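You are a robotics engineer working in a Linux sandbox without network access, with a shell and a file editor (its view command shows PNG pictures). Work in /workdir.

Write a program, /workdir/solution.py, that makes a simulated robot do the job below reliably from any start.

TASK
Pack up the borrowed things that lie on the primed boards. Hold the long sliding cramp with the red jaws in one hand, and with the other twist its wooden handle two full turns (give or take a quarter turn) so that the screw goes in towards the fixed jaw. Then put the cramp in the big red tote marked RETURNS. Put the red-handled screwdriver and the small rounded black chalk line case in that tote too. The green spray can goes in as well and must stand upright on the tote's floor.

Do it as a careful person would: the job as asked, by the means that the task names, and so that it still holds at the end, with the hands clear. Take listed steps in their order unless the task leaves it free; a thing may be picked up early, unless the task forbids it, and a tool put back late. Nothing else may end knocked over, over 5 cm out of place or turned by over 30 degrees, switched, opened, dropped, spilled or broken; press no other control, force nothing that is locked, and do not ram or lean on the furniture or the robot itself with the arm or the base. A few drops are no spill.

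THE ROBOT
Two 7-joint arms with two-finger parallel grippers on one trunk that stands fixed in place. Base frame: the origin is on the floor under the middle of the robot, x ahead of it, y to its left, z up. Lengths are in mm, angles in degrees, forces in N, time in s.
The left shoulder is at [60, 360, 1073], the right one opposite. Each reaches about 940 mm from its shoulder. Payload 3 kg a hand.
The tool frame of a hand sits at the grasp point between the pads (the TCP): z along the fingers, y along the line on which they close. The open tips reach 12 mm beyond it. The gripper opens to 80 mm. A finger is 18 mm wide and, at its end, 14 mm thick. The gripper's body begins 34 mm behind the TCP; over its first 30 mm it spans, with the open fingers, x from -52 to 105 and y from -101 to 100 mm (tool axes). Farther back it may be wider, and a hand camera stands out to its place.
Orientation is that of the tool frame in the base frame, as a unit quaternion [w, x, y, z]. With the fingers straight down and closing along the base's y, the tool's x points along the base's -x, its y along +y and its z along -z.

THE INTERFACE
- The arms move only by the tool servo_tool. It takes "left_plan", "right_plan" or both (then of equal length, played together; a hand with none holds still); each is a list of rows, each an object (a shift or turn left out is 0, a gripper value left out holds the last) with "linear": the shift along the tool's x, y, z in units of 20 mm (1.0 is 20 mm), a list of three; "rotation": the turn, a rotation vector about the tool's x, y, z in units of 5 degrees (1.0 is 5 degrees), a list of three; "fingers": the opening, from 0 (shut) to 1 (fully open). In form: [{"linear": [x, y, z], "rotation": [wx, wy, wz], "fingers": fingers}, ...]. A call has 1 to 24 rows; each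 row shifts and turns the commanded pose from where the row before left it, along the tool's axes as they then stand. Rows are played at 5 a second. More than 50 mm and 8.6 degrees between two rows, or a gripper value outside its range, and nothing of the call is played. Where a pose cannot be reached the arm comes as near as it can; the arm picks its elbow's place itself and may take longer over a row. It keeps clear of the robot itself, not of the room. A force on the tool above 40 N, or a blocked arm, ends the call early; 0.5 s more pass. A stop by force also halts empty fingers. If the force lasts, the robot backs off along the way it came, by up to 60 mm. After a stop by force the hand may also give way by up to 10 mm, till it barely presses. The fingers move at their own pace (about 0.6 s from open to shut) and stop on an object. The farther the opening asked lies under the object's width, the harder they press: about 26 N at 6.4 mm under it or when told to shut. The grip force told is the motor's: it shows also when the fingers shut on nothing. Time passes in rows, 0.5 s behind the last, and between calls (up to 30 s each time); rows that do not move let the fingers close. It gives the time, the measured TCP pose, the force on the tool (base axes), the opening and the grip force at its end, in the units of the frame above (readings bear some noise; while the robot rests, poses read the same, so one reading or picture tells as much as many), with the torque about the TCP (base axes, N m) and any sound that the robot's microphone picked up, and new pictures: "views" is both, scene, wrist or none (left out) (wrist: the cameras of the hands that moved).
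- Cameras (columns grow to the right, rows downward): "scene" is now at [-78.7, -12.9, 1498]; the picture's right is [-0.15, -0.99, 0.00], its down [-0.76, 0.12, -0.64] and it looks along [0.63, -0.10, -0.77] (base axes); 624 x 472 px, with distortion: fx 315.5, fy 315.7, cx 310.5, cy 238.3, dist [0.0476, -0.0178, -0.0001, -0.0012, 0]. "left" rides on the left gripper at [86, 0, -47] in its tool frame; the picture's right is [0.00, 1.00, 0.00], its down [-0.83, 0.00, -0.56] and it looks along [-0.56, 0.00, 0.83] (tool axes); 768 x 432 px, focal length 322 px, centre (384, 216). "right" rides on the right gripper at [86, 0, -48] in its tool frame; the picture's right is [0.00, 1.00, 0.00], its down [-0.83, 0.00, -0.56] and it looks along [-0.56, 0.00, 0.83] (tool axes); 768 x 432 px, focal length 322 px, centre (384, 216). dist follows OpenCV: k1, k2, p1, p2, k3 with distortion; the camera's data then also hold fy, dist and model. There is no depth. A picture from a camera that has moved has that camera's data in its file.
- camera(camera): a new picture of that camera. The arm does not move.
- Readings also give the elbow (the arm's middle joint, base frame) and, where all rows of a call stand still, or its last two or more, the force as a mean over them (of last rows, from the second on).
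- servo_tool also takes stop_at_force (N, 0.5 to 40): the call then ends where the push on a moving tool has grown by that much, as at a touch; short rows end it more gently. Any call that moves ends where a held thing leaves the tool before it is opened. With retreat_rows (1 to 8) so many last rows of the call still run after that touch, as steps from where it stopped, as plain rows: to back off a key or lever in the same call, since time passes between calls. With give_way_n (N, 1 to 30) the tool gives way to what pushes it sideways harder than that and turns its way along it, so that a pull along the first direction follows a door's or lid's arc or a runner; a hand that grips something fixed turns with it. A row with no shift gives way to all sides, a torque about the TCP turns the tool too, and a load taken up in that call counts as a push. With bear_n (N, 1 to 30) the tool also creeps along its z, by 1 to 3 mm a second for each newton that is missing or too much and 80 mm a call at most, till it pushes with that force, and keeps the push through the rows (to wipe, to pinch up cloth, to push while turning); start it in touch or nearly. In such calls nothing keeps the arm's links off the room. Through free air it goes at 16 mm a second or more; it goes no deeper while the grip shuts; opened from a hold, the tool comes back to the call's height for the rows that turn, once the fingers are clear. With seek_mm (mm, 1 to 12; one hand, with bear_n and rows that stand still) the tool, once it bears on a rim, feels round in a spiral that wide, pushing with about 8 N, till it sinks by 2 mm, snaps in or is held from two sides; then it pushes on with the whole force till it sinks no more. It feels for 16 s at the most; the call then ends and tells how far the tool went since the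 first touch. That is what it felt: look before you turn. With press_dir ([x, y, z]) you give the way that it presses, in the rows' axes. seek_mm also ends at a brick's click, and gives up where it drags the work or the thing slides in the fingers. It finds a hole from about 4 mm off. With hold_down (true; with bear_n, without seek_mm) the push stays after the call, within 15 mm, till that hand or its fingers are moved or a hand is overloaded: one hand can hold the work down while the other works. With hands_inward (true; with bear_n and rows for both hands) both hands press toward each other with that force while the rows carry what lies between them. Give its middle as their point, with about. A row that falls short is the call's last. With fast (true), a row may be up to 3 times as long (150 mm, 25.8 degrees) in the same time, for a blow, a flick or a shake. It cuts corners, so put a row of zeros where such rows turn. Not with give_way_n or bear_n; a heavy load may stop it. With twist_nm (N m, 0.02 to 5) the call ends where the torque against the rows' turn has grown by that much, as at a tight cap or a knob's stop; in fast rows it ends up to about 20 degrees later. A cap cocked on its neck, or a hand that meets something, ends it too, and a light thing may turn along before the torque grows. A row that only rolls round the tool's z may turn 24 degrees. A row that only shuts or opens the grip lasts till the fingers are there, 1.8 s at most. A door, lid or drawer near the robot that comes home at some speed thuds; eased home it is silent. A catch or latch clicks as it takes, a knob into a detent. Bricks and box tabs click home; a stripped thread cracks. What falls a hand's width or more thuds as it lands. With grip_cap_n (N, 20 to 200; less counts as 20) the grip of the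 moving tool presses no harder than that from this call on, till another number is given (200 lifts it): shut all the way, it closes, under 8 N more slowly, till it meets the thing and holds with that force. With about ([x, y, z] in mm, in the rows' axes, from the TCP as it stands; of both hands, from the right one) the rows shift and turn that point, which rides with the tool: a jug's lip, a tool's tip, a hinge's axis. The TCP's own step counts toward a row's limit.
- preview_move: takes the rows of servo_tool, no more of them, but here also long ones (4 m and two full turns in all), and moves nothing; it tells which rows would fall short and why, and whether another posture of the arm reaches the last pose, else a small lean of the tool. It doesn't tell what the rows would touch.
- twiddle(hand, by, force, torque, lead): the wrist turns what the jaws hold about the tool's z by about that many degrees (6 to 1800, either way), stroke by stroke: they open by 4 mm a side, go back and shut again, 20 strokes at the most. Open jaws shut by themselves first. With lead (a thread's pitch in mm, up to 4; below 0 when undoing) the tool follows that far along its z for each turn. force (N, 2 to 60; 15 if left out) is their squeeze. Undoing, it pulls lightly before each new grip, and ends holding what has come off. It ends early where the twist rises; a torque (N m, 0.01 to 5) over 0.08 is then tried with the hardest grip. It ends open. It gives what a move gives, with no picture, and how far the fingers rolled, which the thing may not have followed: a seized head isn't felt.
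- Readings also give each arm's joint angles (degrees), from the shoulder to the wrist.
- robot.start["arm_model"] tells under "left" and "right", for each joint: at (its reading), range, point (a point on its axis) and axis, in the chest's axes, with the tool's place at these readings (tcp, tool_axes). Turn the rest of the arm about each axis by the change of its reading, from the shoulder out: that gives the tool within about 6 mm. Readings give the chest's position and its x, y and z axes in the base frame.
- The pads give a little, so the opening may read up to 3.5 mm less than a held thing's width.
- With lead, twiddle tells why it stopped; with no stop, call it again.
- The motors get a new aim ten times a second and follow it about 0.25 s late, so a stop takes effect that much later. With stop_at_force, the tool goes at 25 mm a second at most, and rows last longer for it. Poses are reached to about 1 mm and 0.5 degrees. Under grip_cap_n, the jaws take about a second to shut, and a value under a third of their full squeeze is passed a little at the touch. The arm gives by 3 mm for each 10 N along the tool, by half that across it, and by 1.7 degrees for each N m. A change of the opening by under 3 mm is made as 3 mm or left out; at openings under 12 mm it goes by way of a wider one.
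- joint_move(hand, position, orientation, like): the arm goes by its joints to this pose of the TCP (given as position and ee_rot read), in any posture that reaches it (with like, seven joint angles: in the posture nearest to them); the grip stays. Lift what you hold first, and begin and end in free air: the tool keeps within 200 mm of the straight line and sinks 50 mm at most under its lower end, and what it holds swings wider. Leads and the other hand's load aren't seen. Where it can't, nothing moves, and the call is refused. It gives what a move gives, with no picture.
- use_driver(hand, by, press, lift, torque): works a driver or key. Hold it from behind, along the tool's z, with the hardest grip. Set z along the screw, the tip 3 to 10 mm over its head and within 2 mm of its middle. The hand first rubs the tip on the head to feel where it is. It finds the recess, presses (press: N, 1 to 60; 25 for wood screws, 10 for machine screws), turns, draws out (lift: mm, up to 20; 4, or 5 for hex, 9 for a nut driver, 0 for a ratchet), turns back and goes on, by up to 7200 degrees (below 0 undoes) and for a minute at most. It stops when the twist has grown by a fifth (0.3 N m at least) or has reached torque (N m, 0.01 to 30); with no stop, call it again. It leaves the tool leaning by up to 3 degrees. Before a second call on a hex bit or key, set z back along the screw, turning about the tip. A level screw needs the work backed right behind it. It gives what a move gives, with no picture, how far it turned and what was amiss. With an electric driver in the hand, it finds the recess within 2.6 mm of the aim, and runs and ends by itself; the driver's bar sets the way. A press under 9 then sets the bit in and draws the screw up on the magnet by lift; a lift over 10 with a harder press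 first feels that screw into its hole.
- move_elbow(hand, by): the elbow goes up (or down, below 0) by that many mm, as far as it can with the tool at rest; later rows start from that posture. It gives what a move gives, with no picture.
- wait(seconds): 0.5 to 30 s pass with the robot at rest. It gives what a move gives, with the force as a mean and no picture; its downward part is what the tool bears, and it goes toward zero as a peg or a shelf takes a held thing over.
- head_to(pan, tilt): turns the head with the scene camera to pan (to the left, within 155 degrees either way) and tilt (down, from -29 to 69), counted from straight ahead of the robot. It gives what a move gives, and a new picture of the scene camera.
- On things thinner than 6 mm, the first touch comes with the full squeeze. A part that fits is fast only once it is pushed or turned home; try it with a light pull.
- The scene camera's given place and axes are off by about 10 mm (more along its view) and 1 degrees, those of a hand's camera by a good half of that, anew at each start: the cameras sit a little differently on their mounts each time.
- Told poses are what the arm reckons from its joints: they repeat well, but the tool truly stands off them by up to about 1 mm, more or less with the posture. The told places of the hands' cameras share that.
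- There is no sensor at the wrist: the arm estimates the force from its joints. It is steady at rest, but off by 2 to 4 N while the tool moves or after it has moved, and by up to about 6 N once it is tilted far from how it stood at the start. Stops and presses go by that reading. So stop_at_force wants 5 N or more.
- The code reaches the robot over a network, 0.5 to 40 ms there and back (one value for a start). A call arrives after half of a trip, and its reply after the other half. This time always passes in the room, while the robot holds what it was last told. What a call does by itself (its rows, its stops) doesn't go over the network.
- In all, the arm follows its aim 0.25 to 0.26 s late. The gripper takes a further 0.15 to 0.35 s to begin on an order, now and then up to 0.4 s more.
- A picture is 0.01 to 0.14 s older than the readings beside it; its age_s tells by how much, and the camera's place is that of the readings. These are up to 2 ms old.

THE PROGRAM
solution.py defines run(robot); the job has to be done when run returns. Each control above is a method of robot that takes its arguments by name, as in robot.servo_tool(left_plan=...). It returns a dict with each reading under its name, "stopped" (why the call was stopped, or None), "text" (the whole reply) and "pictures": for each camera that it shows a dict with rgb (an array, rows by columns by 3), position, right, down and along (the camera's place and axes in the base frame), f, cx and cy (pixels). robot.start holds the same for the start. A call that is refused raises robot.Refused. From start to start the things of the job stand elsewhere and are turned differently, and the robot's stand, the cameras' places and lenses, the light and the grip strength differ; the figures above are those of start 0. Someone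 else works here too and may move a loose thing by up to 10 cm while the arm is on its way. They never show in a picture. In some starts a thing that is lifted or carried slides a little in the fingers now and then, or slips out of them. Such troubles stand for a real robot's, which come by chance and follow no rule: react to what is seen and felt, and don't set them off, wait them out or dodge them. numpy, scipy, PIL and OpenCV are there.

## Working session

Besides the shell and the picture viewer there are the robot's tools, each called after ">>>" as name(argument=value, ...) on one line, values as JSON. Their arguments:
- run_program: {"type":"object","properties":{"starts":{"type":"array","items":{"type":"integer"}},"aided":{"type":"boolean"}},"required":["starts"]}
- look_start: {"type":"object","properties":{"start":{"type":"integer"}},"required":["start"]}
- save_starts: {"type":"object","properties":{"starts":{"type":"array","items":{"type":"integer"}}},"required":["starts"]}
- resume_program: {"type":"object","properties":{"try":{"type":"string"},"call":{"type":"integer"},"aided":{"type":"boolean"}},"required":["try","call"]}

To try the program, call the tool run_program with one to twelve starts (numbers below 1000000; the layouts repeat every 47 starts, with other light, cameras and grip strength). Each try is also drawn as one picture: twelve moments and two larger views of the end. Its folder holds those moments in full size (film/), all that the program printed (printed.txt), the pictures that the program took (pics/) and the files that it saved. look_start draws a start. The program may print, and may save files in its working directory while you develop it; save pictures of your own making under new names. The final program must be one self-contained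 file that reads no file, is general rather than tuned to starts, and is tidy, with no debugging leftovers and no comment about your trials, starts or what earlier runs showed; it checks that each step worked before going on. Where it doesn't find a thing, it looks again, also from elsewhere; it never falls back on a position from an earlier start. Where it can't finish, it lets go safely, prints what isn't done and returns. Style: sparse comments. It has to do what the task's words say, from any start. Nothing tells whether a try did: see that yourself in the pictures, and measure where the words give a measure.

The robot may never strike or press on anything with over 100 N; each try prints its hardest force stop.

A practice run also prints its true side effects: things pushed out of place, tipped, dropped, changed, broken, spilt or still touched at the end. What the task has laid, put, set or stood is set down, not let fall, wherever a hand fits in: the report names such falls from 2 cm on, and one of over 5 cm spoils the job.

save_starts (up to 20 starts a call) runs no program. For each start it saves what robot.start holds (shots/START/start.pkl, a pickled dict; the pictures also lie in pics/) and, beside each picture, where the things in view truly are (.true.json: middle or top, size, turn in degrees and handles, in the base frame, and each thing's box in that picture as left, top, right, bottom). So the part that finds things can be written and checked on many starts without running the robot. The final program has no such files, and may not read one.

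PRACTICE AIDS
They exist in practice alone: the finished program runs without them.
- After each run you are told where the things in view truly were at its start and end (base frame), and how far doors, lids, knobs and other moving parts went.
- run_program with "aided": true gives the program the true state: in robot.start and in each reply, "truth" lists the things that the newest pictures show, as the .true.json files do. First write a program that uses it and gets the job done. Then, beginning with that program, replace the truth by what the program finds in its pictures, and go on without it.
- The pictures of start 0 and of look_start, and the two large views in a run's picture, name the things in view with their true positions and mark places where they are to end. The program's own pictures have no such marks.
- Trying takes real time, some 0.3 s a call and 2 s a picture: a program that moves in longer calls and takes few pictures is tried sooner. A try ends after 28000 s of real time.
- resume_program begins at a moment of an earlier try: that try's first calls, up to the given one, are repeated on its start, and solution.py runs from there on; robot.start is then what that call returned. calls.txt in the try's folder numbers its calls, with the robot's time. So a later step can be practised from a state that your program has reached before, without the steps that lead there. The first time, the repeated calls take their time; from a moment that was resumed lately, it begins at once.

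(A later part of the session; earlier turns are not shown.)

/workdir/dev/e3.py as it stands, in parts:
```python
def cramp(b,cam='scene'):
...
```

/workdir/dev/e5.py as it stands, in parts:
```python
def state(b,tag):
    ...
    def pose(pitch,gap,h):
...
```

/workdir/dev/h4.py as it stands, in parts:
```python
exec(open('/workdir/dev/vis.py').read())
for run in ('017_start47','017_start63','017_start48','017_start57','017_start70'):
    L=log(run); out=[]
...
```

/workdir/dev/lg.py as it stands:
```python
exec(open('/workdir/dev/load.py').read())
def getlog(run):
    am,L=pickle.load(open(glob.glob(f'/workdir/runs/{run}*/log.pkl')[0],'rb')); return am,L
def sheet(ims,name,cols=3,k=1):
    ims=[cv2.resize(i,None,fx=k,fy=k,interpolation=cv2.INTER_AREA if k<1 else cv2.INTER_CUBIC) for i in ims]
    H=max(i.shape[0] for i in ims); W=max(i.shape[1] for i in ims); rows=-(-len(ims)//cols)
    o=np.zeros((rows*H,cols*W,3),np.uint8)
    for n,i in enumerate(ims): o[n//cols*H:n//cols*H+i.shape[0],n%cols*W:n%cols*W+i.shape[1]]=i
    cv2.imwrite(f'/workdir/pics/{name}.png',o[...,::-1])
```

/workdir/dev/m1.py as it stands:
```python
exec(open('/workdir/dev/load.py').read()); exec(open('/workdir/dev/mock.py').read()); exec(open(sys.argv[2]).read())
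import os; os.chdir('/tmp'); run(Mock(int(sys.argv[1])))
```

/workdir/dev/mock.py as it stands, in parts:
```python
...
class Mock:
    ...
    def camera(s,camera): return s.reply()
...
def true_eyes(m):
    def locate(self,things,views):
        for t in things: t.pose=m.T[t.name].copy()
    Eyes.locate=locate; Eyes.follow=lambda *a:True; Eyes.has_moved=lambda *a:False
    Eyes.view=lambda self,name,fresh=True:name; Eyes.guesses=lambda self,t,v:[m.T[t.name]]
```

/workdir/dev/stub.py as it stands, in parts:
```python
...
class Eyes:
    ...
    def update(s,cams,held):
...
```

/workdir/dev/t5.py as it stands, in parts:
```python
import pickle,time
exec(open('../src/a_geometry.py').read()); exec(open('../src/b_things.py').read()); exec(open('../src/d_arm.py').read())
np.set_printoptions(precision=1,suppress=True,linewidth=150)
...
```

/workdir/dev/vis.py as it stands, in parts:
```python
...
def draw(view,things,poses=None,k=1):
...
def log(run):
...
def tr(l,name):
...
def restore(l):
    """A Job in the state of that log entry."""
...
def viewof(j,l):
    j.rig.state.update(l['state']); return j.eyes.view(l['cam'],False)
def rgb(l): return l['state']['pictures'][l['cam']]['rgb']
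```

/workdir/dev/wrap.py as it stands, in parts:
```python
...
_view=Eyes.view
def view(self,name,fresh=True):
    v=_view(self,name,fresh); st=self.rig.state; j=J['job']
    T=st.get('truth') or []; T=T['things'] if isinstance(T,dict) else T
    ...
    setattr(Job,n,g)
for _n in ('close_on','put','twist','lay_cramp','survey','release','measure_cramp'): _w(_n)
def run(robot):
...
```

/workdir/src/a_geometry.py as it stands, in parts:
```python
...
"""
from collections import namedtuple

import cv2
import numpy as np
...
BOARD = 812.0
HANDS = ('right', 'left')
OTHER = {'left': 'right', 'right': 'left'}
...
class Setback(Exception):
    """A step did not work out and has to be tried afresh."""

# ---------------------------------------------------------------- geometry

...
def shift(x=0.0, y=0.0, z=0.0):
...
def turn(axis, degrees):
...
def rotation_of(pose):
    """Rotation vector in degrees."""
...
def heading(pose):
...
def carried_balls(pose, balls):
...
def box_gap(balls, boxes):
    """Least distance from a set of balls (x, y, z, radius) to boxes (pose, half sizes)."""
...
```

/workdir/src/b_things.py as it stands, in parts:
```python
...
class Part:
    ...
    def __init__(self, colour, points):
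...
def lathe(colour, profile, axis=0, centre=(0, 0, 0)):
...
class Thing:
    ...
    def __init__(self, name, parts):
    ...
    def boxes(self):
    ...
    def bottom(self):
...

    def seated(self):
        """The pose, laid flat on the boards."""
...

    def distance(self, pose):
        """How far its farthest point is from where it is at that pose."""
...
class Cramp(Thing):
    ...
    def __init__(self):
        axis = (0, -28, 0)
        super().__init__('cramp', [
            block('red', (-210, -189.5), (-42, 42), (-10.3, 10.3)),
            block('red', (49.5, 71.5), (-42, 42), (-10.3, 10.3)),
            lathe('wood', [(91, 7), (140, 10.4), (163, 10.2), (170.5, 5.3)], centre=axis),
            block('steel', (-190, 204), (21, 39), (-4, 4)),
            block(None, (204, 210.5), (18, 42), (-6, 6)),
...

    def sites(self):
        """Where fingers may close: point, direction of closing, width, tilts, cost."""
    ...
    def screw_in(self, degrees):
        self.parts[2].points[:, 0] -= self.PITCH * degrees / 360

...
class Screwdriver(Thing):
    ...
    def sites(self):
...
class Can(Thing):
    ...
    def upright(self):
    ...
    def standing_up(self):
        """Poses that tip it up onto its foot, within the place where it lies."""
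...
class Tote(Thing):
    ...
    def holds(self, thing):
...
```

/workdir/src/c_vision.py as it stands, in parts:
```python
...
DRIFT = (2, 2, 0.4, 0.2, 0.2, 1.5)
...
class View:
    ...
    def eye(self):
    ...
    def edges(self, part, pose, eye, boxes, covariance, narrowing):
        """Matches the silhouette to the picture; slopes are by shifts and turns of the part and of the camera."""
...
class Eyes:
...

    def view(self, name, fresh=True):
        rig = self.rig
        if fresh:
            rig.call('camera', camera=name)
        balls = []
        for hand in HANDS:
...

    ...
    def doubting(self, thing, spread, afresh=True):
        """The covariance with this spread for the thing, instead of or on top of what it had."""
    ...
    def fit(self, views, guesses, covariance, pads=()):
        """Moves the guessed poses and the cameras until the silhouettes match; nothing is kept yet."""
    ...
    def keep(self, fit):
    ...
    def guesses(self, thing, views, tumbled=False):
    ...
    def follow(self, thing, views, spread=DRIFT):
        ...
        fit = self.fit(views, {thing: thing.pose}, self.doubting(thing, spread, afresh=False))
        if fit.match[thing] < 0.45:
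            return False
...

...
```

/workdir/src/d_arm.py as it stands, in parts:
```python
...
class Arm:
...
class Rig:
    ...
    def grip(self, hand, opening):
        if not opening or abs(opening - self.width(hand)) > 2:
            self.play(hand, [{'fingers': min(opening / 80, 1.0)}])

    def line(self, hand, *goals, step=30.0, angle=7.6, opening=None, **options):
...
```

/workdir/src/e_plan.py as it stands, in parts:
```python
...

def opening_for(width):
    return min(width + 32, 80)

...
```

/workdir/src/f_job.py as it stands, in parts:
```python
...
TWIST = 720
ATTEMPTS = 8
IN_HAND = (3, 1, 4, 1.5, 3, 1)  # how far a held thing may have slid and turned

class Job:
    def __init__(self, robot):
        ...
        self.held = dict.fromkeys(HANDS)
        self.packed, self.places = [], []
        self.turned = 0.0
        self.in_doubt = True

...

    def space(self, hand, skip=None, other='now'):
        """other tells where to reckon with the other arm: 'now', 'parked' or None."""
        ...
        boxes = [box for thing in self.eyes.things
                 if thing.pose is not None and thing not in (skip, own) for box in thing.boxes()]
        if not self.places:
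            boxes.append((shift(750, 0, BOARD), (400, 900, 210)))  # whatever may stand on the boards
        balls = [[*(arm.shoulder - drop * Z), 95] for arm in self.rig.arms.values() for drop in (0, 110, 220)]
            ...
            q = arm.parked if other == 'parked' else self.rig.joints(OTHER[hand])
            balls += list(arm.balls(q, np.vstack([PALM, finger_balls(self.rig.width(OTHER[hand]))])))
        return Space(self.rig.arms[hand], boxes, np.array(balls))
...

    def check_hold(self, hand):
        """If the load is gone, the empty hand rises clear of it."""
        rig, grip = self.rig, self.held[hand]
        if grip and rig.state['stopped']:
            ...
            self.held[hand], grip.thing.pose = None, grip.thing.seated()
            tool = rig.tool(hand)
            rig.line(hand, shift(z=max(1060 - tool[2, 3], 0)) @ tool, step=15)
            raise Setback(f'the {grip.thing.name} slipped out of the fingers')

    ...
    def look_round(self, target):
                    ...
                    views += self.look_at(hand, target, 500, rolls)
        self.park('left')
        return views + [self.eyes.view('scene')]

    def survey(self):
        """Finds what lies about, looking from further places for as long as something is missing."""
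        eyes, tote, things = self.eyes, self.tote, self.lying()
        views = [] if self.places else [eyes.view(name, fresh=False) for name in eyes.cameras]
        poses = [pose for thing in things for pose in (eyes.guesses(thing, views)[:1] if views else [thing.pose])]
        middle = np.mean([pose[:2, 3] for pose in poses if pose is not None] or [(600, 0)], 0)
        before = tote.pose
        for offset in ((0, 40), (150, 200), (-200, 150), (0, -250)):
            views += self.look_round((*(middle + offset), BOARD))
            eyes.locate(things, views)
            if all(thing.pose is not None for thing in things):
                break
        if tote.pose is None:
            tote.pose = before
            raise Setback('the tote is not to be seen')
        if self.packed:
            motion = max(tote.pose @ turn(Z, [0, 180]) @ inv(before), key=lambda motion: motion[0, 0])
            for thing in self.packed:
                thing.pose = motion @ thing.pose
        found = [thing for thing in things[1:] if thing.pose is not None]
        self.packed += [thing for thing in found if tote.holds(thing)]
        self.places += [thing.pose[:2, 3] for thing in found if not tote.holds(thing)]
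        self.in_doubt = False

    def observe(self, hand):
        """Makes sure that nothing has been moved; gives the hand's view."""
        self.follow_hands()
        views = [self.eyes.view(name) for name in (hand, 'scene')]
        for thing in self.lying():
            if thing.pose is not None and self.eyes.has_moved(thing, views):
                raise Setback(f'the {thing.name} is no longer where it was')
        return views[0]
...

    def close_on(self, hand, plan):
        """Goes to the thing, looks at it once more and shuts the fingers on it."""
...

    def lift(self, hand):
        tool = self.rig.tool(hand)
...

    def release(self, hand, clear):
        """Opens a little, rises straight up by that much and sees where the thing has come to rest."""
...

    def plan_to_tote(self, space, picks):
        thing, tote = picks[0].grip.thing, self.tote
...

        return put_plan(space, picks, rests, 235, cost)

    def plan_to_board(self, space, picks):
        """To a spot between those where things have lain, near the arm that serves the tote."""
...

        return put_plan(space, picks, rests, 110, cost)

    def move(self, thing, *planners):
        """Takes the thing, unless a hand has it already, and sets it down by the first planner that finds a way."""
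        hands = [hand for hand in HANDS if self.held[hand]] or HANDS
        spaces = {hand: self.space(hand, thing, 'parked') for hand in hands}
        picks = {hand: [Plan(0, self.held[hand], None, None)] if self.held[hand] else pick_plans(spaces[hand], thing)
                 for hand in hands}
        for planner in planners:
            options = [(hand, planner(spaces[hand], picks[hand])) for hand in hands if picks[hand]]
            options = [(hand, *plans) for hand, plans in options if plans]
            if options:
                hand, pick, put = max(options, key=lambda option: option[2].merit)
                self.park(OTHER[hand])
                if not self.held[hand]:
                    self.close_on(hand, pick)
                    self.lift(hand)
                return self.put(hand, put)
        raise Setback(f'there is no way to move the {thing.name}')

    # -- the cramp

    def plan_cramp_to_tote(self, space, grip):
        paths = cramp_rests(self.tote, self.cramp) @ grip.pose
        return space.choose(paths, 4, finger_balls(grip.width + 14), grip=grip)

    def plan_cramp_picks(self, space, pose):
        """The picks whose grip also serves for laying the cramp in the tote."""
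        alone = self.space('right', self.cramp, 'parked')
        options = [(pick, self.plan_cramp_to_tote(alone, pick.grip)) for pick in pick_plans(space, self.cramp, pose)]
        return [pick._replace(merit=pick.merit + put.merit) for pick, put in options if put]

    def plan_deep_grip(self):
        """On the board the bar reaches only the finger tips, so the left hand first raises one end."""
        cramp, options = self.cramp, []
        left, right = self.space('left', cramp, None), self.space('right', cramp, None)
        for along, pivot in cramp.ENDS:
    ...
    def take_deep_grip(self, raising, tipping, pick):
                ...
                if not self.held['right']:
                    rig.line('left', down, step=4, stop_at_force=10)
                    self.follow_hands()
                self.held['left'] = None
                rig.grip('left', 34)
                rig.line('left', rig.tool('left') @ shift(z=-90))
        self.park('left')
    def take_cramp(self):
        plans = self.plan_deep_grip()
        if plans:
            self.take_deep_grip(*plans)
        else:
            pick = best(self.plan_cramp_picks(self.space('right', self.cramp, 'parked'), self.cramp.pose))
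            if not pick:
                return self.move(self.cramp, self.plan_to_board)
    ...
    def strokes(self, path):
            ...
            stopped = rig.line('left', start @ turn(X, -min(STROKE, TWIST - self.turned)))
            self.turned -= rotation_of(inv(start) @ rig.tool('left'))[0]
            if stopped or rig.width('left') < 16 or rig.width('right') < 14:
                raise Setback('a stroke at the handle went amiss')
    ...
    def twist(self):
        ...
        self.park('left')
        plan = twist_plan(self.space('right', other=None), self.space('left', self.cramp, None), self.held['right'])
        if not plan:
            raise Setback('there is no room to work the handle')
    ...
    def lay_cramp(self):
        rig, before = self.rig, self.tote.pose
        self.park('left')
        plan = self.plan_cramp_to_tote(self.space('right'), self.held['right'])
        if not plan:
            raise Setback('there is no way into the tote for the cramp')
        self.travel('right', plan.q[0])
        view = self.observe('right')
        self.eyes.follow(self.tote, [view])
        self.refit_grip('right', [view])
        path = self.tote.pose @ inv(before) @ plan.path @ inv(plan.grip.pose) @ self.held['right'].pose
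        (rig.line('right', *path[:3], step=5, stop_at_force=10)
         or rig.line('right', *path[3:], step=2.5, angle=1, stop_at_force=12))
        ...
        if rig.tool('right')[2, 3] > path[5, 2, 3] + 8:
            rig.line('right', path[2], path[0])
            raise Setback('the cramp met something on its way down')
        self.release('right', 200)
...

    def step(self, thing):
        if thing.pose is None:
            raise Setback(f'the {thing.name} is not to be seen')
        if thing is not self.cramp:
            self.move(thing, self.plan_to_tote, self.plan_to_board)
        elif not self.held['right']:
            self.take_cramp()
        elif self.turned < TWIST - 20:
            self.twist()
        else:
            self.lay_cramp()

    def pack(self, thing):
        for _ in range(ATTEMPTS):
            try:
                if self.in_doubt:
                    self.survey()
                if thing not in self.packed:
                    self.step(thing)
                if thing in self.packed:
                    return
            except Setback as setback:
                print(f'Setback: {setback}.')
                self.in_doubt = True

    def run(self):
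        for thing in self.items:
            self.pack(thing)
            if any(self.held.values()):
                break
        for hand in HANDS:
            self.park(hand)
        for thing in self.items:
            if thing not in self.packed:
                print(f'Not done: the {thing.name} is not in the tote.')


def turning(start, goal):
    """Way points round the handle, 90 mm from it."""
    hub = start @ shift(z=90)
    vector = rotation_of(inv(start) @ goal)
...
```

```bash
cd /workdir; cat > dev/sub.py <<'E'
def sub(f,*pairs):
    s=open(f).read()
    for a,b in pairs:
        assert s.count(a)==1,(f,a,s.count(a))
        s=s.replace(a,b)
    open(f,'w').write(s)
def between(f,a,b,new):
    s=open(f).read(); assert s.count(a)==1,(a,s.count(a)); i=s.index(a); k=s.index(b,i) if b else len(s)
    open(f,'w').write(s[:i]+new+s[k:])
E
python - <<'E'
exec(open('dev/sub.py').read())
sub('src/b_things.py',
("""        axis = (0, -28, 0)
        super().__init__('cramp', [
""","""        axis = (0, -28, 0)
        self.handle = lathe('wood', [(91, 7), (140, 10.4), (163, 10.2), (170.5, 5.3)], centre=axis)
        super().__init__('cramp', [
            self.handle,
"""),
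("""            lathe('wood', [(91, 7), (140, 10.4), (163, 10.2), (170.5, 5.3)], centre=axis),
""",""),
("self.parts[2].points","self.handle.points"),
("""    def seated(self):""","""    def footprint(self):
        return carried_balls(self.pose, self.balls) * (1, 1, 0, 1)

    def seated(self):"""))
sub('src/c_vision.py',
("""    def view(self, name, fresh=True):
        rig = self.rig
        if fresh:
            rig.call('camera', camera=name)
""","""    def view(self, name):
        rig = self.rig
        rig.call('camera', camera=name)
"""))
f='src/f_job.py'
sub(f,
("ATTEMPTS = 8\n","ATTEMPTS = 14\nCLEAR = 1080  # the height at which an empty hand is above everything on the boards\n"),
("""        self.packed, self.places = [], []
        self.turned = 0.0
""","""        self.packed, self.given_up, self.places = [], [], []
        self.turned, self.raisings = 0.0, 0
"""),
("""        if not self.places:
            boxes.append""","""        if self.in_doubt:
            boxes.append"""),
("balls += list(arm.balls(q, np.vstack([PALM, finger_balls(self.rig.width(OTHER[hand]))])))",
 "balls += list(arm.balls(q, np.vstack([PALM, finger_balls(self.rig.width(OTHER[hand]))])) + APART)"),
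("""    def check_hold(self, hand):
        \"\"\"If the load is gone, the empty hand rises clear of it.\"\"\"
""","""    def rise(self):
        for hand in HANDS:
            tool = self.rig.tool(hand)
            if not self.held[hand] and tool[2, 3] < CLEAR - 5:
                self.rig.line(hand, shift(z=CLEAR - tool[2, 3]) @ tool, step=5, stop_at_force=15)

    def check_hold(self, hand):
"""),
("""            tool = rig.tool(hand)
            rig.line(hand, shift(z=max(1060 - tool[2, 3], 0)) @ tool, step=15)
""",""),
)
between(f,"    def survey(self):","    def observe(",'''    def survey(self):
        """Finds what lies about, looking from further places for as long as something is missing."""
        eyes, tote, things = self.eyes, self.tote, self.lying()
        before, again = tote.pose, tote.pose is not None
        self.rise()
        views = [] if again else [eyes.view(name) for name in eyes.cameras]
        poses = [pose for thing in things for pose in ([thing.pose] if again else eyes.guesses(thing, views)[:1])]
        middle = np.mean([pose[:2, 3] for pose in poses if pose is not None] or [(600, 0)], 0)
        for offset in ((0, 40), (150, 200), (-200, 150), (0, -250)):
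            views += self.look_round((*(middle + offset), BOARD))
            eyes.locate(things, views, again)
            if tote.pose is None:
                tote.pose = before
            if all(thing.pose is not None for thing in things if thing not in self.given_up):
                break
        if tote.pose is None:
            raise Setback('the tote is not to be seen')
        for thing in self.packed:
            thing.pose = tote.pose @ inv(before) @ thing.pose
        for thing in things[1:]:
            if thing.pose is not None and not self.note_if_packed(thing) and abs(thing.bottom() - BOARD) < 4:
                self.places.append(thing.pose[:2, 3])
        self.in_doubt = False

    def note_if_packed(self, thing):
        inside = self.tote.holds(thing)
        if inside and (thing is not self.can or thing.upright()):
            self.packed.append(thing)
        return inside

''')
between(f,"    def close_on(","    def lift(",'''    def approach(self, hand, grip):
        """Looks at the thing twice more on the way in; gives the pose in which to grip it."""
        rig, thing = self.rig, grip.thing
        seen = self.eyes.follow(thing, [self.observe(hand)])
        if seen:
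            path = pick_paths(thing.pose @ grip.pose)
            rig.line(hand, *path[:2], step=10, opening=opening_for(grip.width), stop_at_force=8)
        if not seen or not self.eyes.follow(thing, [self.eyes.view(hand)]):
            raise Setback(f'the {thing.name} is not where it was expected')
        path = pick_paths(thing.pose @ grip.pose)
        if rig.line(hand, *path[1:3], step=10, stop_at_force=8) or rig.line(hand, path[3], step=3, stop_at_force=6):
            rig.line(hand, rig.tool(hand) @ shift(z=-1.5))
        return path[3]

    def close_on(self, hand, plan):
        rig, grip, thing = self.rig, plan.grip, plan.grip.thing
        self.travel(hand, plan.q[0])
        rig.grip(hand, 80)
        goal = self.approach(hand, grip)

        def arrived():
            return norm(rig.tool(hand)[:3, 3] - goal[:3, 3]) < 11

        if arrived() and rig.grip(hand, 0):
            rig.line(hand, rig.tool(hand) @ shift(z=-1.5))
            rig.grip(hand, 0)
        if not arrived() or not -6 < rig.width(hand) - grip.width < 8:
            rig.grip(hand, opening_for(grip.width))
            rig.line(hand, goal @ shift(z=-90))
            raise Setback(f'the fingers did not get hold of the {thing.name}')
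        self.held[hand] = grip._replace(pose=inv(thing.pose) @ rig.tool(hand))

''')
between(f,"    def release(","    def plan_to_tote(",'''    def open_hand(self, hand, opening):
        self.follow_hands()
        self.held[hand] = None
        self.rig.grip(hand, opening)

    def release(self, hand, clear):
        """Opens a little, rises straight up by that much and sees where the thing has come to rest."""
        grip, tool = self.held[hand], self.rig.tool(hand)
        self.open_hand(hand, grip.width + 14)
        self.rig.line(hand, shift(z=30) @ tool, step=8)
        self.rig.line(hand, shift(z=clear) @ tool)
        seen = self.eyes.follow(grip.thing, [self.eyes.view(hand)], grip.thing.spread)
        if grip.thing is self.can and not seen:
            raise Setback('the spray can is not seen standing')
        self.note_if_packed(grip.thing)

    def carry(self, hand, plan):
        """Brings the load over its place; gives the way down, corrected by what is seen there."""
        before = self.tote.pose
        self.travel(hand, plan.q[0])
        view = self.observe(hand)
        self.eyes.follow(self.tote, [view])
        self.refit_grip(hand, [view])
        return self.tote.pose @ inv(before) @ plan.path @ inv(plan.grip.pose) @ self.held[hand].pose

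    def put(self, hand, plan):
        """Lowers the load onto its place until it is felt to stand there."""
        rig, path = self.rig, self.carry(hand, plan)
        (rig.line(hand, path[0], shift(z=20) @ path[-1], step=5, stop_at_force=9)
         or rig.line(hand, shift(z=-14) @ path[-1], step=1.5, stop_at_force=6))
        self.check_hold(hand)
        height = rig.tool(hand)[2, 3]
        if height > path[-1, 2, 3] + 20:
            rig.line(hand, path[0], step=15)
            self.check_hold(hand)
            raise Setback(f'the {plan.grip.thing.name} met something on its way down')
        self.release(hand, path[0, 2, 3] - height)

    def footprints(self, but):
        return np.vstack([[(0, 0, 0, 0)], *(thing.footprint() for thing in self.items
                                            if thing is not but and thing.pose is not None)])

''')
sub(f,
("put_plan(space, picks, rests, 235, cost)","put_plan(space, self.footprints(thing), picks, rests, 235, cost)"),
("put_plan(space, picks, rests, 110, cost)","put_plan(space, self.footprints(thing), picks, rests, 110, cost)"),
("""    # -- the cramp
""","""    def stand_can_up(self):
        rig, can = self.rig, self.can
        plans = {hand: stand_plan(self.space(hand, can, 'parked'), can) for hand in HANDS}
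        hand = max(filter(plans.get, HANDS), key=lambda hand: plans[hand].merit, default=None)
        if not hand:
            raise Setback('there is no way to stand the spray can up')
        self.park(OTHER[hand])
        self.close_on(hand, plans[hand])
        tools = can.standing_up() @ self.held[hand].pose
        rig.line(hand, *(shift(z=3) @ tools), step=8, angle=3)
        rig.line(hand, shift(z=-10) @ rig.tool(hand), step=1.5, stop_at_force=5)
        self.check_hold(hand)
        self.open_hand(hand, 80)
        rig.line(hand, rig.tool(hand) @ shift(z=-70), step=10)
        self.in_doubt = True

    # -- the cramp
"""),
("""                    rig.line('left', down, step=4, stop_at_force=10)
                    self.follow_hands()
                self.held['left'] = None
                rig.grip('left', 34)
""","""                    rig.line('left', down, step=4, stop_at_force=10)
                self.open_hand('left', 34)
"""),
("""        plans = self.plan_deep_grip()
        if plans:
            self.take_deep_grip(*plans)
""","""        plans = self.raisings < 3 and self.plan_deep_grip()
        if plans:
            self.raisings += 1
            self.take_deep_grip(*plans)
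            self.raisings = 0
"""),
("""            self.turned -= rotation_of(inv(start) @ rig.tool('left'))[0]
""","""            gained = -rotation_of(inv(start) @ rig.tool('left'))[0]
            self.turned += gained
            self.cramp.screw_in(gained)
"""),
("""        rig, before = self.rig, self.tote.pose
        self.park('left')
        plan = self.plan_cramp_to_tote(self.space('right'), self.held['right'])
        if not plan:
            raise Setback('there is no way into the tote for the cramp')
        self.travel('right', plan.q[0])
        view = self.observe('right')
        self.eyes.follow(self.tote, [view])
        self.refit_grip('right', [view])
        path = self.tote.pose @ inv(before) @ plan.path @ inv(plan.grip.pose) @ self.held['right'].pose
""","""        self.park('left')
        plan = self.plan_cramp_to_tote(self.space('right'), self.held['right'])
        if not plan:
            return self.move(self.cramp, self.plan_to_board)
        rig, path = self.rig, self.carry('right', plan)
"""),
("""            rig.line('right', path[2], path[0])
""","""            rig.line('right', path[2], path[0], step=15)
            self.check_hold('right')
"""),
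)
between(f,"    def step(self, thing):","def turning(",'''    def step(self, thing):
        if thing is self.can and not thing.upright() and not any(self.held.values()):
            self.stand_can_up()
        elif thing is not self.cramp:
            self.move(thing, self.plan_to_tote, self.plan_to_board)
        elif self.held['left']:
            self.move(thing, self.plan_to_board)
        elif not self.held['right']:
            self.take_cramp()
        elif self.turned < TWIST - 20:
            self.twist()
        else:
            self.lay_cramp()

    def pack(self, thing):
        for _ in range(ATTEMPTS):
            try:
                if self.in_doubt or thing.pose is None:
                    self.survey()
                if thing.pose is not None and thing not in self.packed:
                    self.step(thing)
                if thing.pose is None or thing in self.packed:
                    return
            except Setback as setback:
                print(f'Setback: {setback}.')
                self.in_doubt = True

    def let_go(self, hand):
        """Sets the load down on the boards or, failing that, on whatever is below it."""
        self.in_doubt = False
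        try:
            self.move(self.held[hand].thing, self.plan_to_board)
        except Setback:
            if self.held[hand]:
                tool = self.rig.tool(hand)
                self.rig.line(hand, shift(z=BOARD - tool[2, 3]) @ tool, step=4, stop_at_force=8)
                self.open_hand(hand, 80)
        self.in_doubt = True

    def run(self):
        for thing in self.items:
            self.pack(thing)
            for hand in filter(self.held.get, HANDS):
                self.let_go(hand)
            if thing not in self.packed:
                self.given_up.append(thing)
        self.rise()
        for hand in HANDS:
            with suppress(Setback):
                self.park(hand)
        if self.turned < TWIST - 20:
            print(f'Not done: the handle has been turned by only {self.turned:.0f} degrees.')
        for thing in self.items:
            if thing not in self.packed:
                print(f'Not done: the {thing.name} is not packed as asked.')


''')
sub('src/a_geometry.py',("from collections import namedtuple\n","from collections import namedtuple\nfrom contextlib import suppress\n"))
sub('src/d_arm.py',("""        if not opening or abs(opening - self.width(hand)) > 2:
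            self.play(hand, [{'fingers': min(opening / 80, 1.0)}])
""","""        if opening and abs(opening - self.width(hand)) <= 2:
            return None
        return self.play(hand, [{'fingers': min(opening / 80, 1.0)}])
"""))
sub('dev/wrap.py',("def view(self,name,fresh=True):\n    v=_view(self,name,fresh)","def view(self,name):\n    v=_view(self,name)"))
sub('dev/vis.py',("j.rig.state.update(l['state']); return j.eyes.view(l['cam'],False)","j.rig.state.update(l['state']); j.rig.call=lambda *a,**k:None; return j.eyes.view(l['cam'])"))
sub('dev/mock.py',("def locate(self,things,views):","def locate(self,things,views,tumbled):"),("lambda self,name,fresh=True:name","lambda self,name:name"))
E
grep -l true_eyes dev/*.py; cat dev/t7.py | head -20
```

```text
dev/mock.py
exec(open('/workdir/dev/lg.py').read())
am,L=getlog('013')
def tool(st,h): return frame(Rotation.from_quat(np.roll(st[h+'_ee_rot'],-1)).as_matrix().T,st[h+'_position'])
for l in L[12:16]:
    st=l['state']; T=st['truth']; T=T['things'] if isinstance(T,dict) else T
    C=tool(st,'right')@inv(l['held']['right'][1])
    print(st['t'],st['right_width'],st['right_grip_force'],l['held']['right'][1][:3,3],'u',C[:3,0]*100,'w',C[:3,2]*100)
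    for x in T:
        if 'cramp' in x['name']: print('   ',x['name'],carried(inv(C),np.array([x['centre']]))[0],'axis' in x and 100*C[:3,:3].T@x['axis'],x.get('tilt'))
sheet([L[i]['state']['pictures']['left']['rgb'][200:432,200:520]*np.float32(1.5).clip(0,255) for i in (12,14,13,15)],'a',2,2.5) if 0 else 0
sheet([np.clip(L[i]['state']['pictures']['left']['rgb'][200:432,200:520]*1.7,0,255).astype(np.uint8) for i in (12,14,13,15)],'a',2,2.5)
```

```bash
cd /workdir; export OMP_NUM_THREADS=1 OPENBLAS_NUM_THREADS=1; python - <<'E'
exec(open('dev/sub.py').read())
sub('src/f_job.py',("""        for thing in self.packed:
            thing.pose = tote.pose @ inv(before) @ thing.pose
""","""        for thing in self.packed:
            thing.pose = max(tote.pose @ turn(Z, [0, 180]) @ inv(before), key=np.trace) @ thing.pose
"""))
E
cat > dev/m2.py <<'E'
exec(open('/workdir/dev/load.py').read()); exec(open('/workdir/dev/mock.py').read())
import io,contextlib
OUT=[]
def _w(n):
    f=getattr(Job,n)
    def g(self,*a):
        if n=='close_on': OUT.append(f"{a[0][0].upper()}:{a[1].grip.thing.name[:3]}{np.degrees(np.arccos(-a[1].path[3,2,2])):.0f}")
        if n=='stand_can_up': OUT.append('STAND')
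        return f(self,*a)
    setattr(Job,n,g)
for n in ('close_on','stand_can_up'): _w(n)
for s in map(int,sys.argv[1:]):
    m=Mock(s); true_eyes(m); OUT.clear(); t0=time.time(); b=io.StringIO()
    with contextlib.redirect_stdout(b): j=Job(m); j.run()
    print(s,*OUT,f'miss{m.worst:.0f}' if m.worst else '',f'{time.time()-t0:.0f}s',*dict.fromkeys(b.getvalue().split('\n')),flush=True)
E
(python dev/m2.py $(seq 0 2 46) > /tmp/a.txt 2>&1 & python dev/m2.py $(seq 1 2 46) > /tmp/b.txt 2>&1; wait); sort -n /tmp/a.txt /tmp/b.txt | cut -c1-220
```

```text
Still running in the background as job /tmp/bash_jobs.1000/4a57324faee9 (pid 4988).
```

```bash
sort -n /tmp/a.txt /tmp/b.txt | cut -c1-220
```

```text
  if n=='close_on': OUT.append(f"{a[0][0].upper()}:{a[1].grip.thing.name[:3]}{np.degrees(np.arccos(-a[1].path[3,2,2])):.0f}")
  if n=='close_on': OUT.append(f"{a[0][0].upper()}:{a[1].grip.thing.name[:3]}{np.degrees(np.arccos(-a[1].path[3,2,2])):.0f}")
/workdir/dev/m2.py:7: RuntimeWarning: invalid value encountered in arccos
/workdir/dev/m2.py:7: RuntimeWarning: invalid value encountered in arccos
0 R:cra10 R:scr0 L:cha15 R:cha0 R:spr50  52s 
1 L:cra30 R:cra10 R:scrnan L:cha0 R:cha0 R:spr50  62s 
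2 L:cra42 R:cra10 L:scr0 R:scr0 L:cha15 R:chanan L:spr20  58s 
3 L:cra42 R:cra10 R:scr30 R:scr0 R:cha0 R:spr65  68s 
4 L:cra42 R:cra10 R:scr0 L:cha15 R:cha0 L:spr50  63s 
5 L:cra30 R:cra10 R:scr0 L:cha30 R:cha0 L:spr35  70s 
6 L:cra30 R:cra10 R:scr0 R:spr35  72s Setback: there is no way to move the chalk line. Not done: the chalk line is not packed as asked. 
7 L:cra30 R:cra10 R:scr15 L:cha15 R:cha0 L:spr50  67s 
8 L:cra30 R:cra10 L:scr30 R:scrnan R:cha15 R:spr35  135s 
9 L:cra30 R:cra10 R:scr0 R:spr50  116s Setback: there is no way to move the chalk line. Not done: the chalk line is not packed as asked. 
10 L:cra0 R:cra10 L:scr30 R:scr15 R:cha0 R:spr20  102s 
11 R:cra28 R:scr0 R:spr35  72s Setback: there is no way to move the chalk line. Not done: the chalk line is not packed as asked. 
12 L:cra30 R:cra10 R:scr15 L:cha0 R:cha0  77s Setback: there is no way to move the spray can. Not done: the spray can is not packed as asked. 
13 L:cra42 R:cra28 R:scr15 L:cha15 L:spr50  49s 
14 L:cra30 R:cra10 R:scr0 R:cha0 R:spr50  72s 
15 R:cra10 R:scr15 R:cha0 R:spr35  69s 
16 L:cra30 R:cra10 L:scr15 R:scr15 R:cha15 L:spr20  52s 
17 R:cra28 L:scr15 L:cha15 R:cha0 L:spr0 R:spr20  65s 
18 L:cra30 R:cra10 R:scr15 R:cha15 R:spr50  32s 
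19 L:cra30 R:cra10 L:cha0 R:cha0 R:spr20  66s Setback: there is no way to move the screwdriver. Not done: the screwdriver is not packed as asked. 
20 L:cra30 R:cra10 R:scr15 L:cha40 R:cha0  31s Setback: there is no way to move the spray can. Not done: the spray can is not packed as asked. 
21 L:cra42 R:cra28 L:scr15 R:cha40 L:spr50  26s 
22 L:cra30 R:cra10 L:scr15 R:scr15 R:cha0 L:spr35  39s 
23 L:cra15 R:cra10 R:scr15 L:cha30 R:cha0 L:spr20  34s 
24 L:cra30 R:cra10 R:scr0 R:spr35  51s Setback: there is no way to move the chalk line. Not done: the chalk line is not packed as asked. 
25 L:cra42 R:cra28 R:scr0 L:cha15 R:cha30 R:spr20  58s 
26 L:cra30 R:cra10 R:scr15 R:cha30 L:spr20  43s 
27 L:cra0 R:cra10 R:scr0 R:cha15 R:spr50  54s 
28 L:cra42 R:cra28 L:scr0 L:cha40 L:spr35  28s 
29 L:cra42 R:cra28 R:scr15 R:spr20  40s Setback: there is no way to move the chalk line. Not done: the chalk line is not packed as asked. 
30 L:cra42 R:cra20 R:cha15 L:spr0 R:spr0  59s Setback: there is no way to move the screwdriver. Not done: the screwdriver is not packed as asked. 
31 L:cra42 R:cra28 L:scr15 L:cha40 L:spr35  28s 
32 L:cra30 R:cra10 R:scr0 R:cha0 R:spr65  52s 
33 L:cra30 R:cra10 R:scr15 L:cha15 R:chanan R:spr20  54s 
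34 L:cra42 R:cra28 L:scr15 L:cha30 L:spr50  30s 
35 R:cra10 R:scr30 R:cha0 R:spr20  44s 
36 L:cra42 R:cra20 L:scr15 R:cha15 L:spr50  32s 
37 L:cra42 R:cra28 R:scr30 L:spr0  43s Setback: there is no way to move the chalk line. Not done: the chalk line is not packed as asked. 
38 L:cra30 R:cra10 R:scr0 R:cha0 L:spr50  55s 
39 L:cra30 R:cra10 R:scr0 L:cha15 R:cha30 L:spr20  54s 
41 L:cra42 R:cra28 L:scr15 R:cha15 L:spr65  45s 
```

```bash
cd /workdir; export OMP_NUM_THREADS=1 OPENBLAS_NUM_THREADS=1; cat > dev/p1.py <<'E'
exec(open('/workdir/dev/load.py').read()); exec(open('/workdir/dev/mock.py').read())
def setup(s,gone):
    m=Mock(s); j=Job(m); j.in_doubt=False
    for t in j.eyes.things: t.pose=m.T[t.name]
    j.places=[t.pose[:2,3] for t in j.items]
    for t in j.items[:gone]: t.pose=None
    return m,j
if __name__=='__main__':
  for s,k in ((6,2),(9,2),(11,2),(24,2),(29,2),(37,2),(19,1),(30,1),(12,3),(20,3)):
    m,j=setup(s,k); t=j.items[k]
    print(s,*[f"{x.name[:3]} {x.pose[0,3]:.0f},{x.pose[1,3]:.0f},{heading(x.pose):.0f}" for x in j.eyes.things if x.pose is not None],sep='|')
    G=grips_on(t,t.pose,t.sites())
    for h in HANDS:
        sp=j.space(h,t,'parked'); R=[g for g,c in G if sp.arm.in_reach(t.pose@g.pose)]
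        room=[box_gap(carried_balls(pick_paths(t.pose@g.pose),np.vstack([PALM,finger_balls(opening_for(g.width))])),sp.boxes).min() for g in R]
        print('   ',h,len(G),len(R),len(pick_plans(sp,t)),np.sort(room)[::-1][:6])
E
python dev/p1.py
```

```text
6|tot 680,-210,0|cha 840,136,164|spr 702,199,50
    right 88 0 0 []
    left 88 30 0 [ 28.2  27.3  24.8   0.1 -19.4 -20. ]
9|tot 680,-210,0|cha 833,66,-154|spr 758,207,79
    right 88 24 0 [ -4.8  -4.8  -9.8  -9.8 -14.2 -14.2]
    left 88 40 0 [26.2  3.7  3.7 -0.3 -0.3 -1.3]
11|tot 680,-310,0|cha 874,12,69|spr 759,149,101
    right 88 8 0 [-23.4 -23.4 -48.  -48.  -48.4 -48.4]
    left 88 8 0 [  1.7   1.7 -22.2 -22.2 -33.5 -33.5]
24|tot 680,-210,0|cha 872,108,-17|spr 771,160,-143
    right 88 0 0 []
    left 88 30 0 [ -6.8  -8.5 -13.5 -13.6 -35.  -35. ]
29|tot 730,-210,0|cha 941,196,-102|spr 725,154,53
    right 88 0 0 []
    left 88 6 0 [ -1.2  -1.2 -21.4 -21.4 -29.  -29. ]
37|tot 680,-160,0|cha 886,204,78|spr 731,291,-174
    right 88 0 0 []
    left 88 10 0 [ 46.5  13.1   2.5   2.5 -21.4 -21.4]
19|tot 680,-260,0|scr 555,83,-90|cha 826,145,-155|spr 611,120,-81
    right 21 18 0 [ -2.7  -2.7  -7.1  -7.1 -15.5 -15.5]
    left 21 21 0 [-1.2 -1.2 -2.7 -2.7 -7.1 -7.1]
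30|tot 730,-260,0|scr 722,139,177|cha 816,23,-128|spr 803,219,-72
    right 21 1 0 [-0.2]
    left 21 12 0 [ -0.2 -12.4 -13.8 -13.8 -25.9 -25.9]
12|tot 680,-260,0|spr 990,180,60
    right 264 0 0 []
    left 264 0 0 []
20|tot 680,-260,0|spr 990,30,-141
    right 264 0 0 []
    left 264 0 0 []
```

```bash
cd /workdir; export OMP_NUM_THREADS=1 OPENBLAS_NUM_THREADS=1; sort -n /tmp/a.txt /tmp/b.txt | tail -7 | cut -c1-200; python - <<'E'
exec(open('dev/sub.py').read())
f='src/f_job.py'
sub(f,
("def space(self, hand, skip=None, other='now'):","def space(self, hand, *skip, other='now'):"),
("thing not in (skip, own)","thing not in (*skip, own)"),
("self.space(hand, can, 'parked')","self.space(hand, can, other='parked')"),
("alone = self.space('right', self.cramp, 'parked')","alone = self.space('right', self.cramp, other='parked')"),
("self.space('left', cramp, None), self.space('right', cramp, None)","self.space('left', cramp, other=None), self.space('right', cramp, other=None)"),
("""            pick = best(self.plan_cramp_picks(self.space('right', self.cramp, 'parked'), self.cramp.pose))
""","""            pick = best(self.plan_cramp_picks(self.space('right', self.cramp, other='parked'), self.cramp.pose))
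"""),
("""        plan = twist_plan(self.space('right', other=None), self.space('left', self.cramp, None), self.held['right'])
""","""        holder, twister = self.space('right', other=None), self.space('left', self.cramp, other=None)
        plan = twist_plan(holder, twister, self.held['right'])
"""),
("def plan_to_board(self, space, picks):","def plan_to_board(self, space, picks, reserved=NOTHING):"),
("put_plan(space, self.footprints(thing), picks, rests, 110, cost)","put_plan(space, np.vstack([self.footprints(thing), reserved]), picks, rests, 110, cost)"),
)
between(f,"    def move(self, thing","    def stand_can_up",'''    def move(self, thing, *planners):
        """Takes the thing, unless a hand has it already, and sets it down by the first planner that finds a way."""
        hands = list(filter(self.held.get, HANDS))
        if thing is self.can and not hands and not thing.upright():
            return self.stand_can_up()
        spaces = {hand: self.space(hand, thing, other='parked') for hand in hands or HANDS}
        picks = {hand: [Plan(0, self.held[hand], None, None)] if hands else pick_plans(spaces[hand], thing)
                 for hand in spaces}
        for planner in planners:
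            options = [(hand, planner(spaces[hand], picks[hand])) for hand in picks if picks[hand]]
            options = [(hand, *plans) for hand, plans in options if plans]
            if options:
                hand, pick, put = max(options, key=lambda option: option[2].merit)
                self.park(OTHER[hand])
                if not hands:
                    self.close_on(hand, pick)
                    self.lift(hand)
                return self.put(hand, put)
        raise (Setback if hands else Blocked)(f'there is no way to move the {thing.name}')

    def make_room(self, thing):
        """Sets aside whatever keeps the hands from the thing."""
        for other in reversed(self.lying()[1:]):
            if other is thing or other.pose is None:
                continue
            picks = {hand: best(pick_plans(self.space(hand, thing, other, other='parked'), thing)) for hand in HANDS}
            hand = best_hand(picks)
            if hand:
                swept = self.rig.arms[hand].balls(picks[hand].q, np.vstack([PALM, finger_balls(80)])).reshape(-1, 4)
                swept = swept[swept[:, 2] - swept[:, 3] < BOARD + 2 * other.height + 25] * (1, 1, 0, 1) + APART
                return self.move(other, partial(self.plan_to_board, reserved=swept))
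        raise Setback(f'the {thing.name} is out of reach')

''')
sub(f,
("""        hand = max(filter(plans.get, HANDS), key=lambda hand: plans[hand].merit, default=None)
""","""        hand = best_hand(plans)
"""),
("""        if thing is self.can and not thing.upright() and not any(self.held.values()):
            self.stand_can_up()
        elif thing is not self.cramp:
            self.move(thing, self.plan_to_tote, self.plan_to_board)
        elif self.held['left']:
            self.move(thing, self.plan_to_board)
""","""        grip = self.held['left'] or self.held['right']
        if grip and grip.thing is not thing or self.held['left'] and thing is self.cramp:
            self.move(grip.thing, self.plan_to_board)
        elif thing is not self.cramp:
            self.move(thing, self.plan_to_tote, self.plan_to_board)
"""),
("""                    self.step(thing)
""","""                    try:
                        self.step(thing)
                    except Blocked:
                        self.make_room(thing)
"""))
sub('src/e_plan.py',("def opening_for(","""def best_hand(plans):
    return max(filter(plans.get, HANDS), key=lambda hand: plans[hand].merit, default=None)


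def opening_for("""))
sub('src/a_geometry.py',("from contextlib import suppress\n","from contextlib import suppress\nfrom functools import partial\n"),
("""# ---------------------------------------------------------------- geometry""","""class Blocked(Setback):
    \"\"\"No hand gets at a thing where it lies.\"\"\"


# ---------------------------------------------------------------- geometry"""))
sub('dev/m2.py',("np.arccos(-a[1].path[3,2,2])","np.arccos(min(1,-a[1].path[3,2,2]))"))
sub('dev/p1.py',("j.space(h,t,'parked')","j.space(h,t,other='parked')"))
E
(python dev/m2.py 6 9 11 24 > /tmp/a.txt 2>&1 & python dev/m2.py 29 37 19 30 > /tmp/b.txt 2>&1; wait); sort -n /tmp/a.txt /tmp/b.txt | cut -c1-220
```

```text
39 L:cra30 R:cra10 R:scr0 L:cha15 R:cha30 L:spr20  54s 
40 L:cra42 R:cra28 R:scr15 R:scr15 R:cha30 L:spr35 R:spr20  65s 
41 L:cra42 R:cra28 L:scr15 R:cha15 L:spr65  45s 
42 L:cra30 R:cra10 R:scr15 R:cha15 L:spr65  38s 
43 L:cra30 R:cra10 R:scr0 R:cha0 L:spr35  43s 
44 R:cra28 R:scr15 R:cha30 L:spr35 R:spr20  39s 
45 L:cra30 R:cra10 R:scr15 R:cha0 L:spr20  53s 

6 L:cra30 R:cra10 R:scr0 L:spr20 L:cha15 R:cha0 R:spr35  81s 
9 L:cra30 R:cra10 R:scr0 L:spr0 L:cha15 R:cha30 R:spr50  68s 
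11 R:cra28 R:scr0 L:spr0 L:cha30 R:cha30 R:spr20  41s 
19 L:cra30 R:cra10 L:spr0 R:scr0 L:spr0 L:cha15 R:cha15 R:spr0  70s 
24 L:cra30 R:cra10 R:scr0 L:spr0 L:cha15 R:cha0 R:spr35  73s 
29 L:cra42 R:cra28 R:scr15 L:spr0 L:cha40 R:cha30 R:spr20  81s 
30 L:cra42 R:cra20 L:spr0 R:scr30 R:cha15 R:spr20  52s 
37 L:cra42 R:cra28 L:scr15 L:spr0 L:cha40 R:spr20  59s 
```

```bash
cd /workdir; export OMP_NUM_THREADS=1 OPENBLAS_NUM_THREADS=1; cat > dev/v12.py <<'E'
exec(open('/workdir/dev/vis.py').read())
ims=[]
for run in ('017_start48','017_start57','017_start70'):
    L=log(run); I=[i for i,l in enumerate(L) if l['tag']=='measure_cramp'][:3]
    j,N=restore(L[I[0]]); V=[viewof(j,L[i]) for i in I]; j.follow_hands(); c=j.cramp
    F=j.eyes.fit(V,{c:c.pose},j.eyes.doubting(c,IN_HAND,False)); j.eyes.keep(F); print(run,F.seen[c],F.match[c])
    for v in V:
        o=[]
        for p in c.marked:
            sl=np.r_[j.eyes.slots[c],j.eyes.slots[v.camera]]
            e=v.edges(p,c.pose,v.eye(),j.eyes.boxes(c),j.eyes.covariance[np.ix_(sl,sl)],0)
            o.append(f"{p.colour} {e.share:.2f}/{(e.found&(abs(e.misses)<.8*e.reach)).mean():.2f}" if e else '-')
        print('   ',v.camera.name,o); ims.append(draw(v,[c]))
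sheet(ims[:6],'f',3,0.85)
E
python dev/v12.py
```

```text
017_start48 1.6635265700483093 0.46261071584144037
    left ['wood 1.00/0.52', '-', 'red 1.00/0.18', 'steel 0.82/0.26']
    left ['wood 1.00/0.78', 'red 0.23/0.62', 'red 1.00/0.70', 'steel 0.94/0.18']
    right ['-', '-', 'red 0.21/0.89', 'steel 0.62/0.52']
017_start57 1.7534338113354793 0.5769380716779602
    left ['wood 1.00/0.91', 'red 0.24/0.75', 'red 1.00/0.61', 'steel 0.92/0.20']
    left ['wood 1.00/0.83', 'red 0.12/0.38', 'red 1.00/0.66', 'steel 0.91/0.33']
    right ['-', '-', 'red 0.30/0.85', 'steel 0.58/0.38']
017_start70 1.703968253968254 0.6432231020027945
    left ['wood 1.00/0.90', 'red 0.37/0.88', 'red 1.00/0.69', 'steel 0.92/0.24']
    left ['wood 1.00/0.80', '-', 'red 1.00/0.80', 'steel 0.87/0.21']
    right ['-', '-', '-', 'steel 0.60/0.59']
```

View /workdir/pics/f.png

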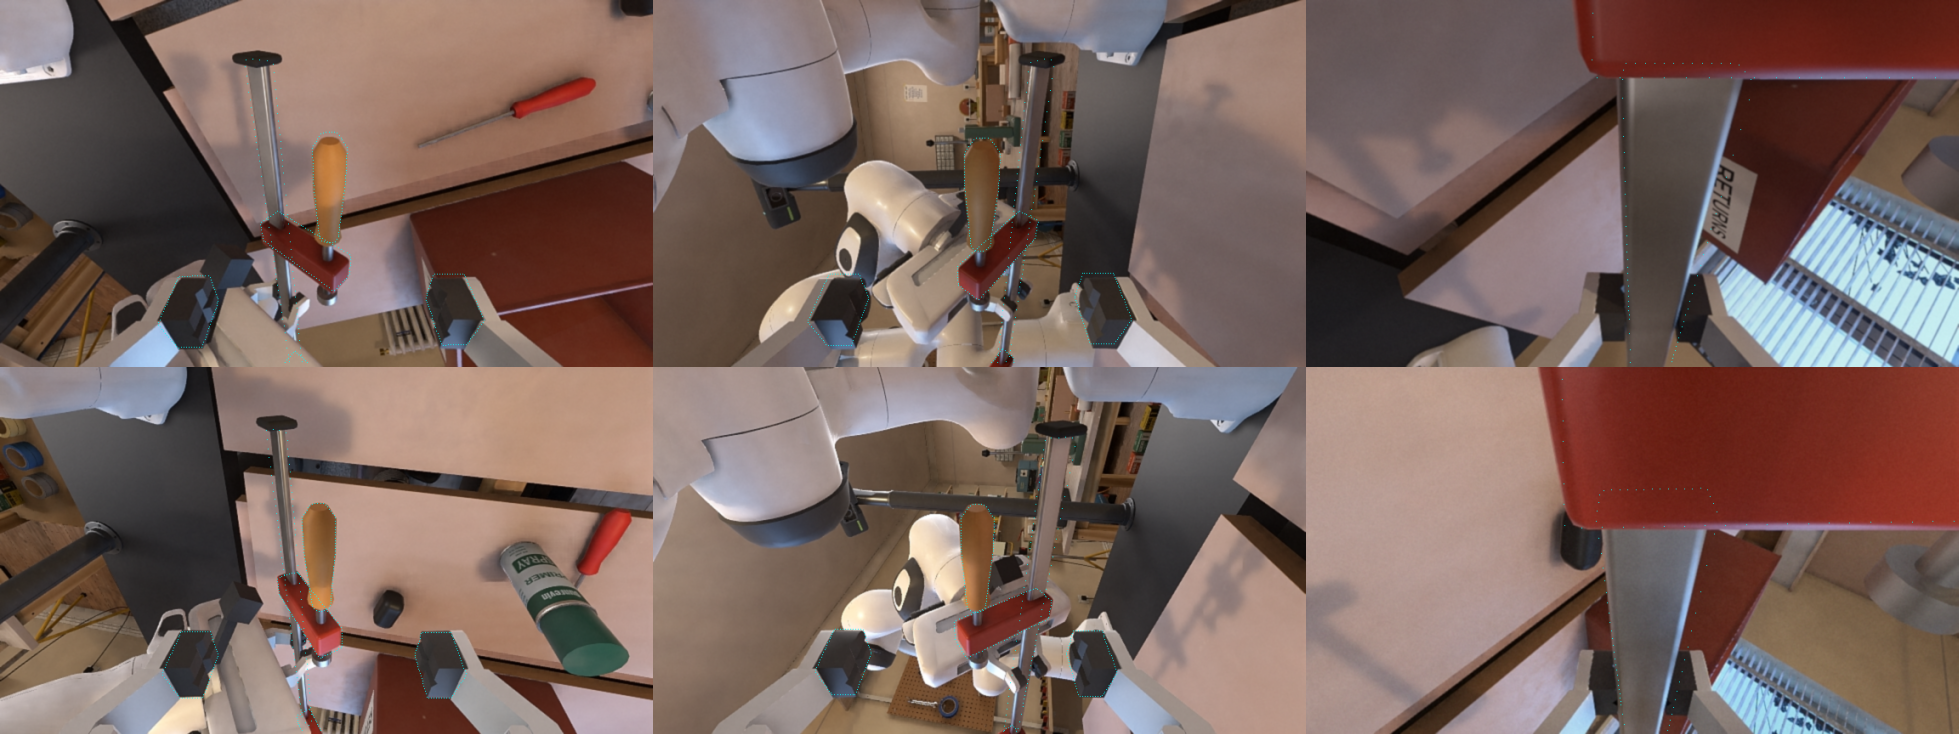

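```bash
cd /workdir; export OMP_NUM_THREADS=1 OPENBLAS_NUM_THREADS=1; sed -i 's/if fit.match\[thing\] < 0.45:/if fit.match[thing] < 0.35:/' src/c_vision.py; cat > dev/v13.py <<'E'
exec(open('/workdir/dev/vis.py').read())
L=log('017_start70'); I=[i for i,l in enumerate(L) if l['tag']=='lay_cramp'][:2]; print(I)
j,N=restore(L[I[0]]); V=[viewof(j,L[i]) for i in I]; t=N['screwdriver']; e=j.eyes
h=e.fit(V,{t:t.pose},e.doubting(t,DRIFT,False)); print(h.seen[t],h.match[t],t.distance(h.poses[t]),t.pose[:3,3],tr(L[I[1]],'screwdriver'))
th=e.search(t,V,e.guesses(t,V),t.spread); print(th and (th.seen[t],th.match[t],t.distance(th.poses[t])))
sheet([draw(v,[t],h.poses,2) for v in V],'f',2,0.6)
E
python dev/v13.py
```

```text
[18, 19]
1.7903225806451613 0.5139691930736706 4.249323451614796 [607.6 299.2 824.9] {'name': 'screwdriver', 'centre': [607.0, 304.0, 824.0], 'size': [234.0, 26.0, 26.0], 'yaw': -5.0, 'tilt': 23, 'foot_top_z': [807.0, 841.0]}
(1.2983870967741935, np.float64(0.815575728619207), np.float64(143.91087827005214))
```

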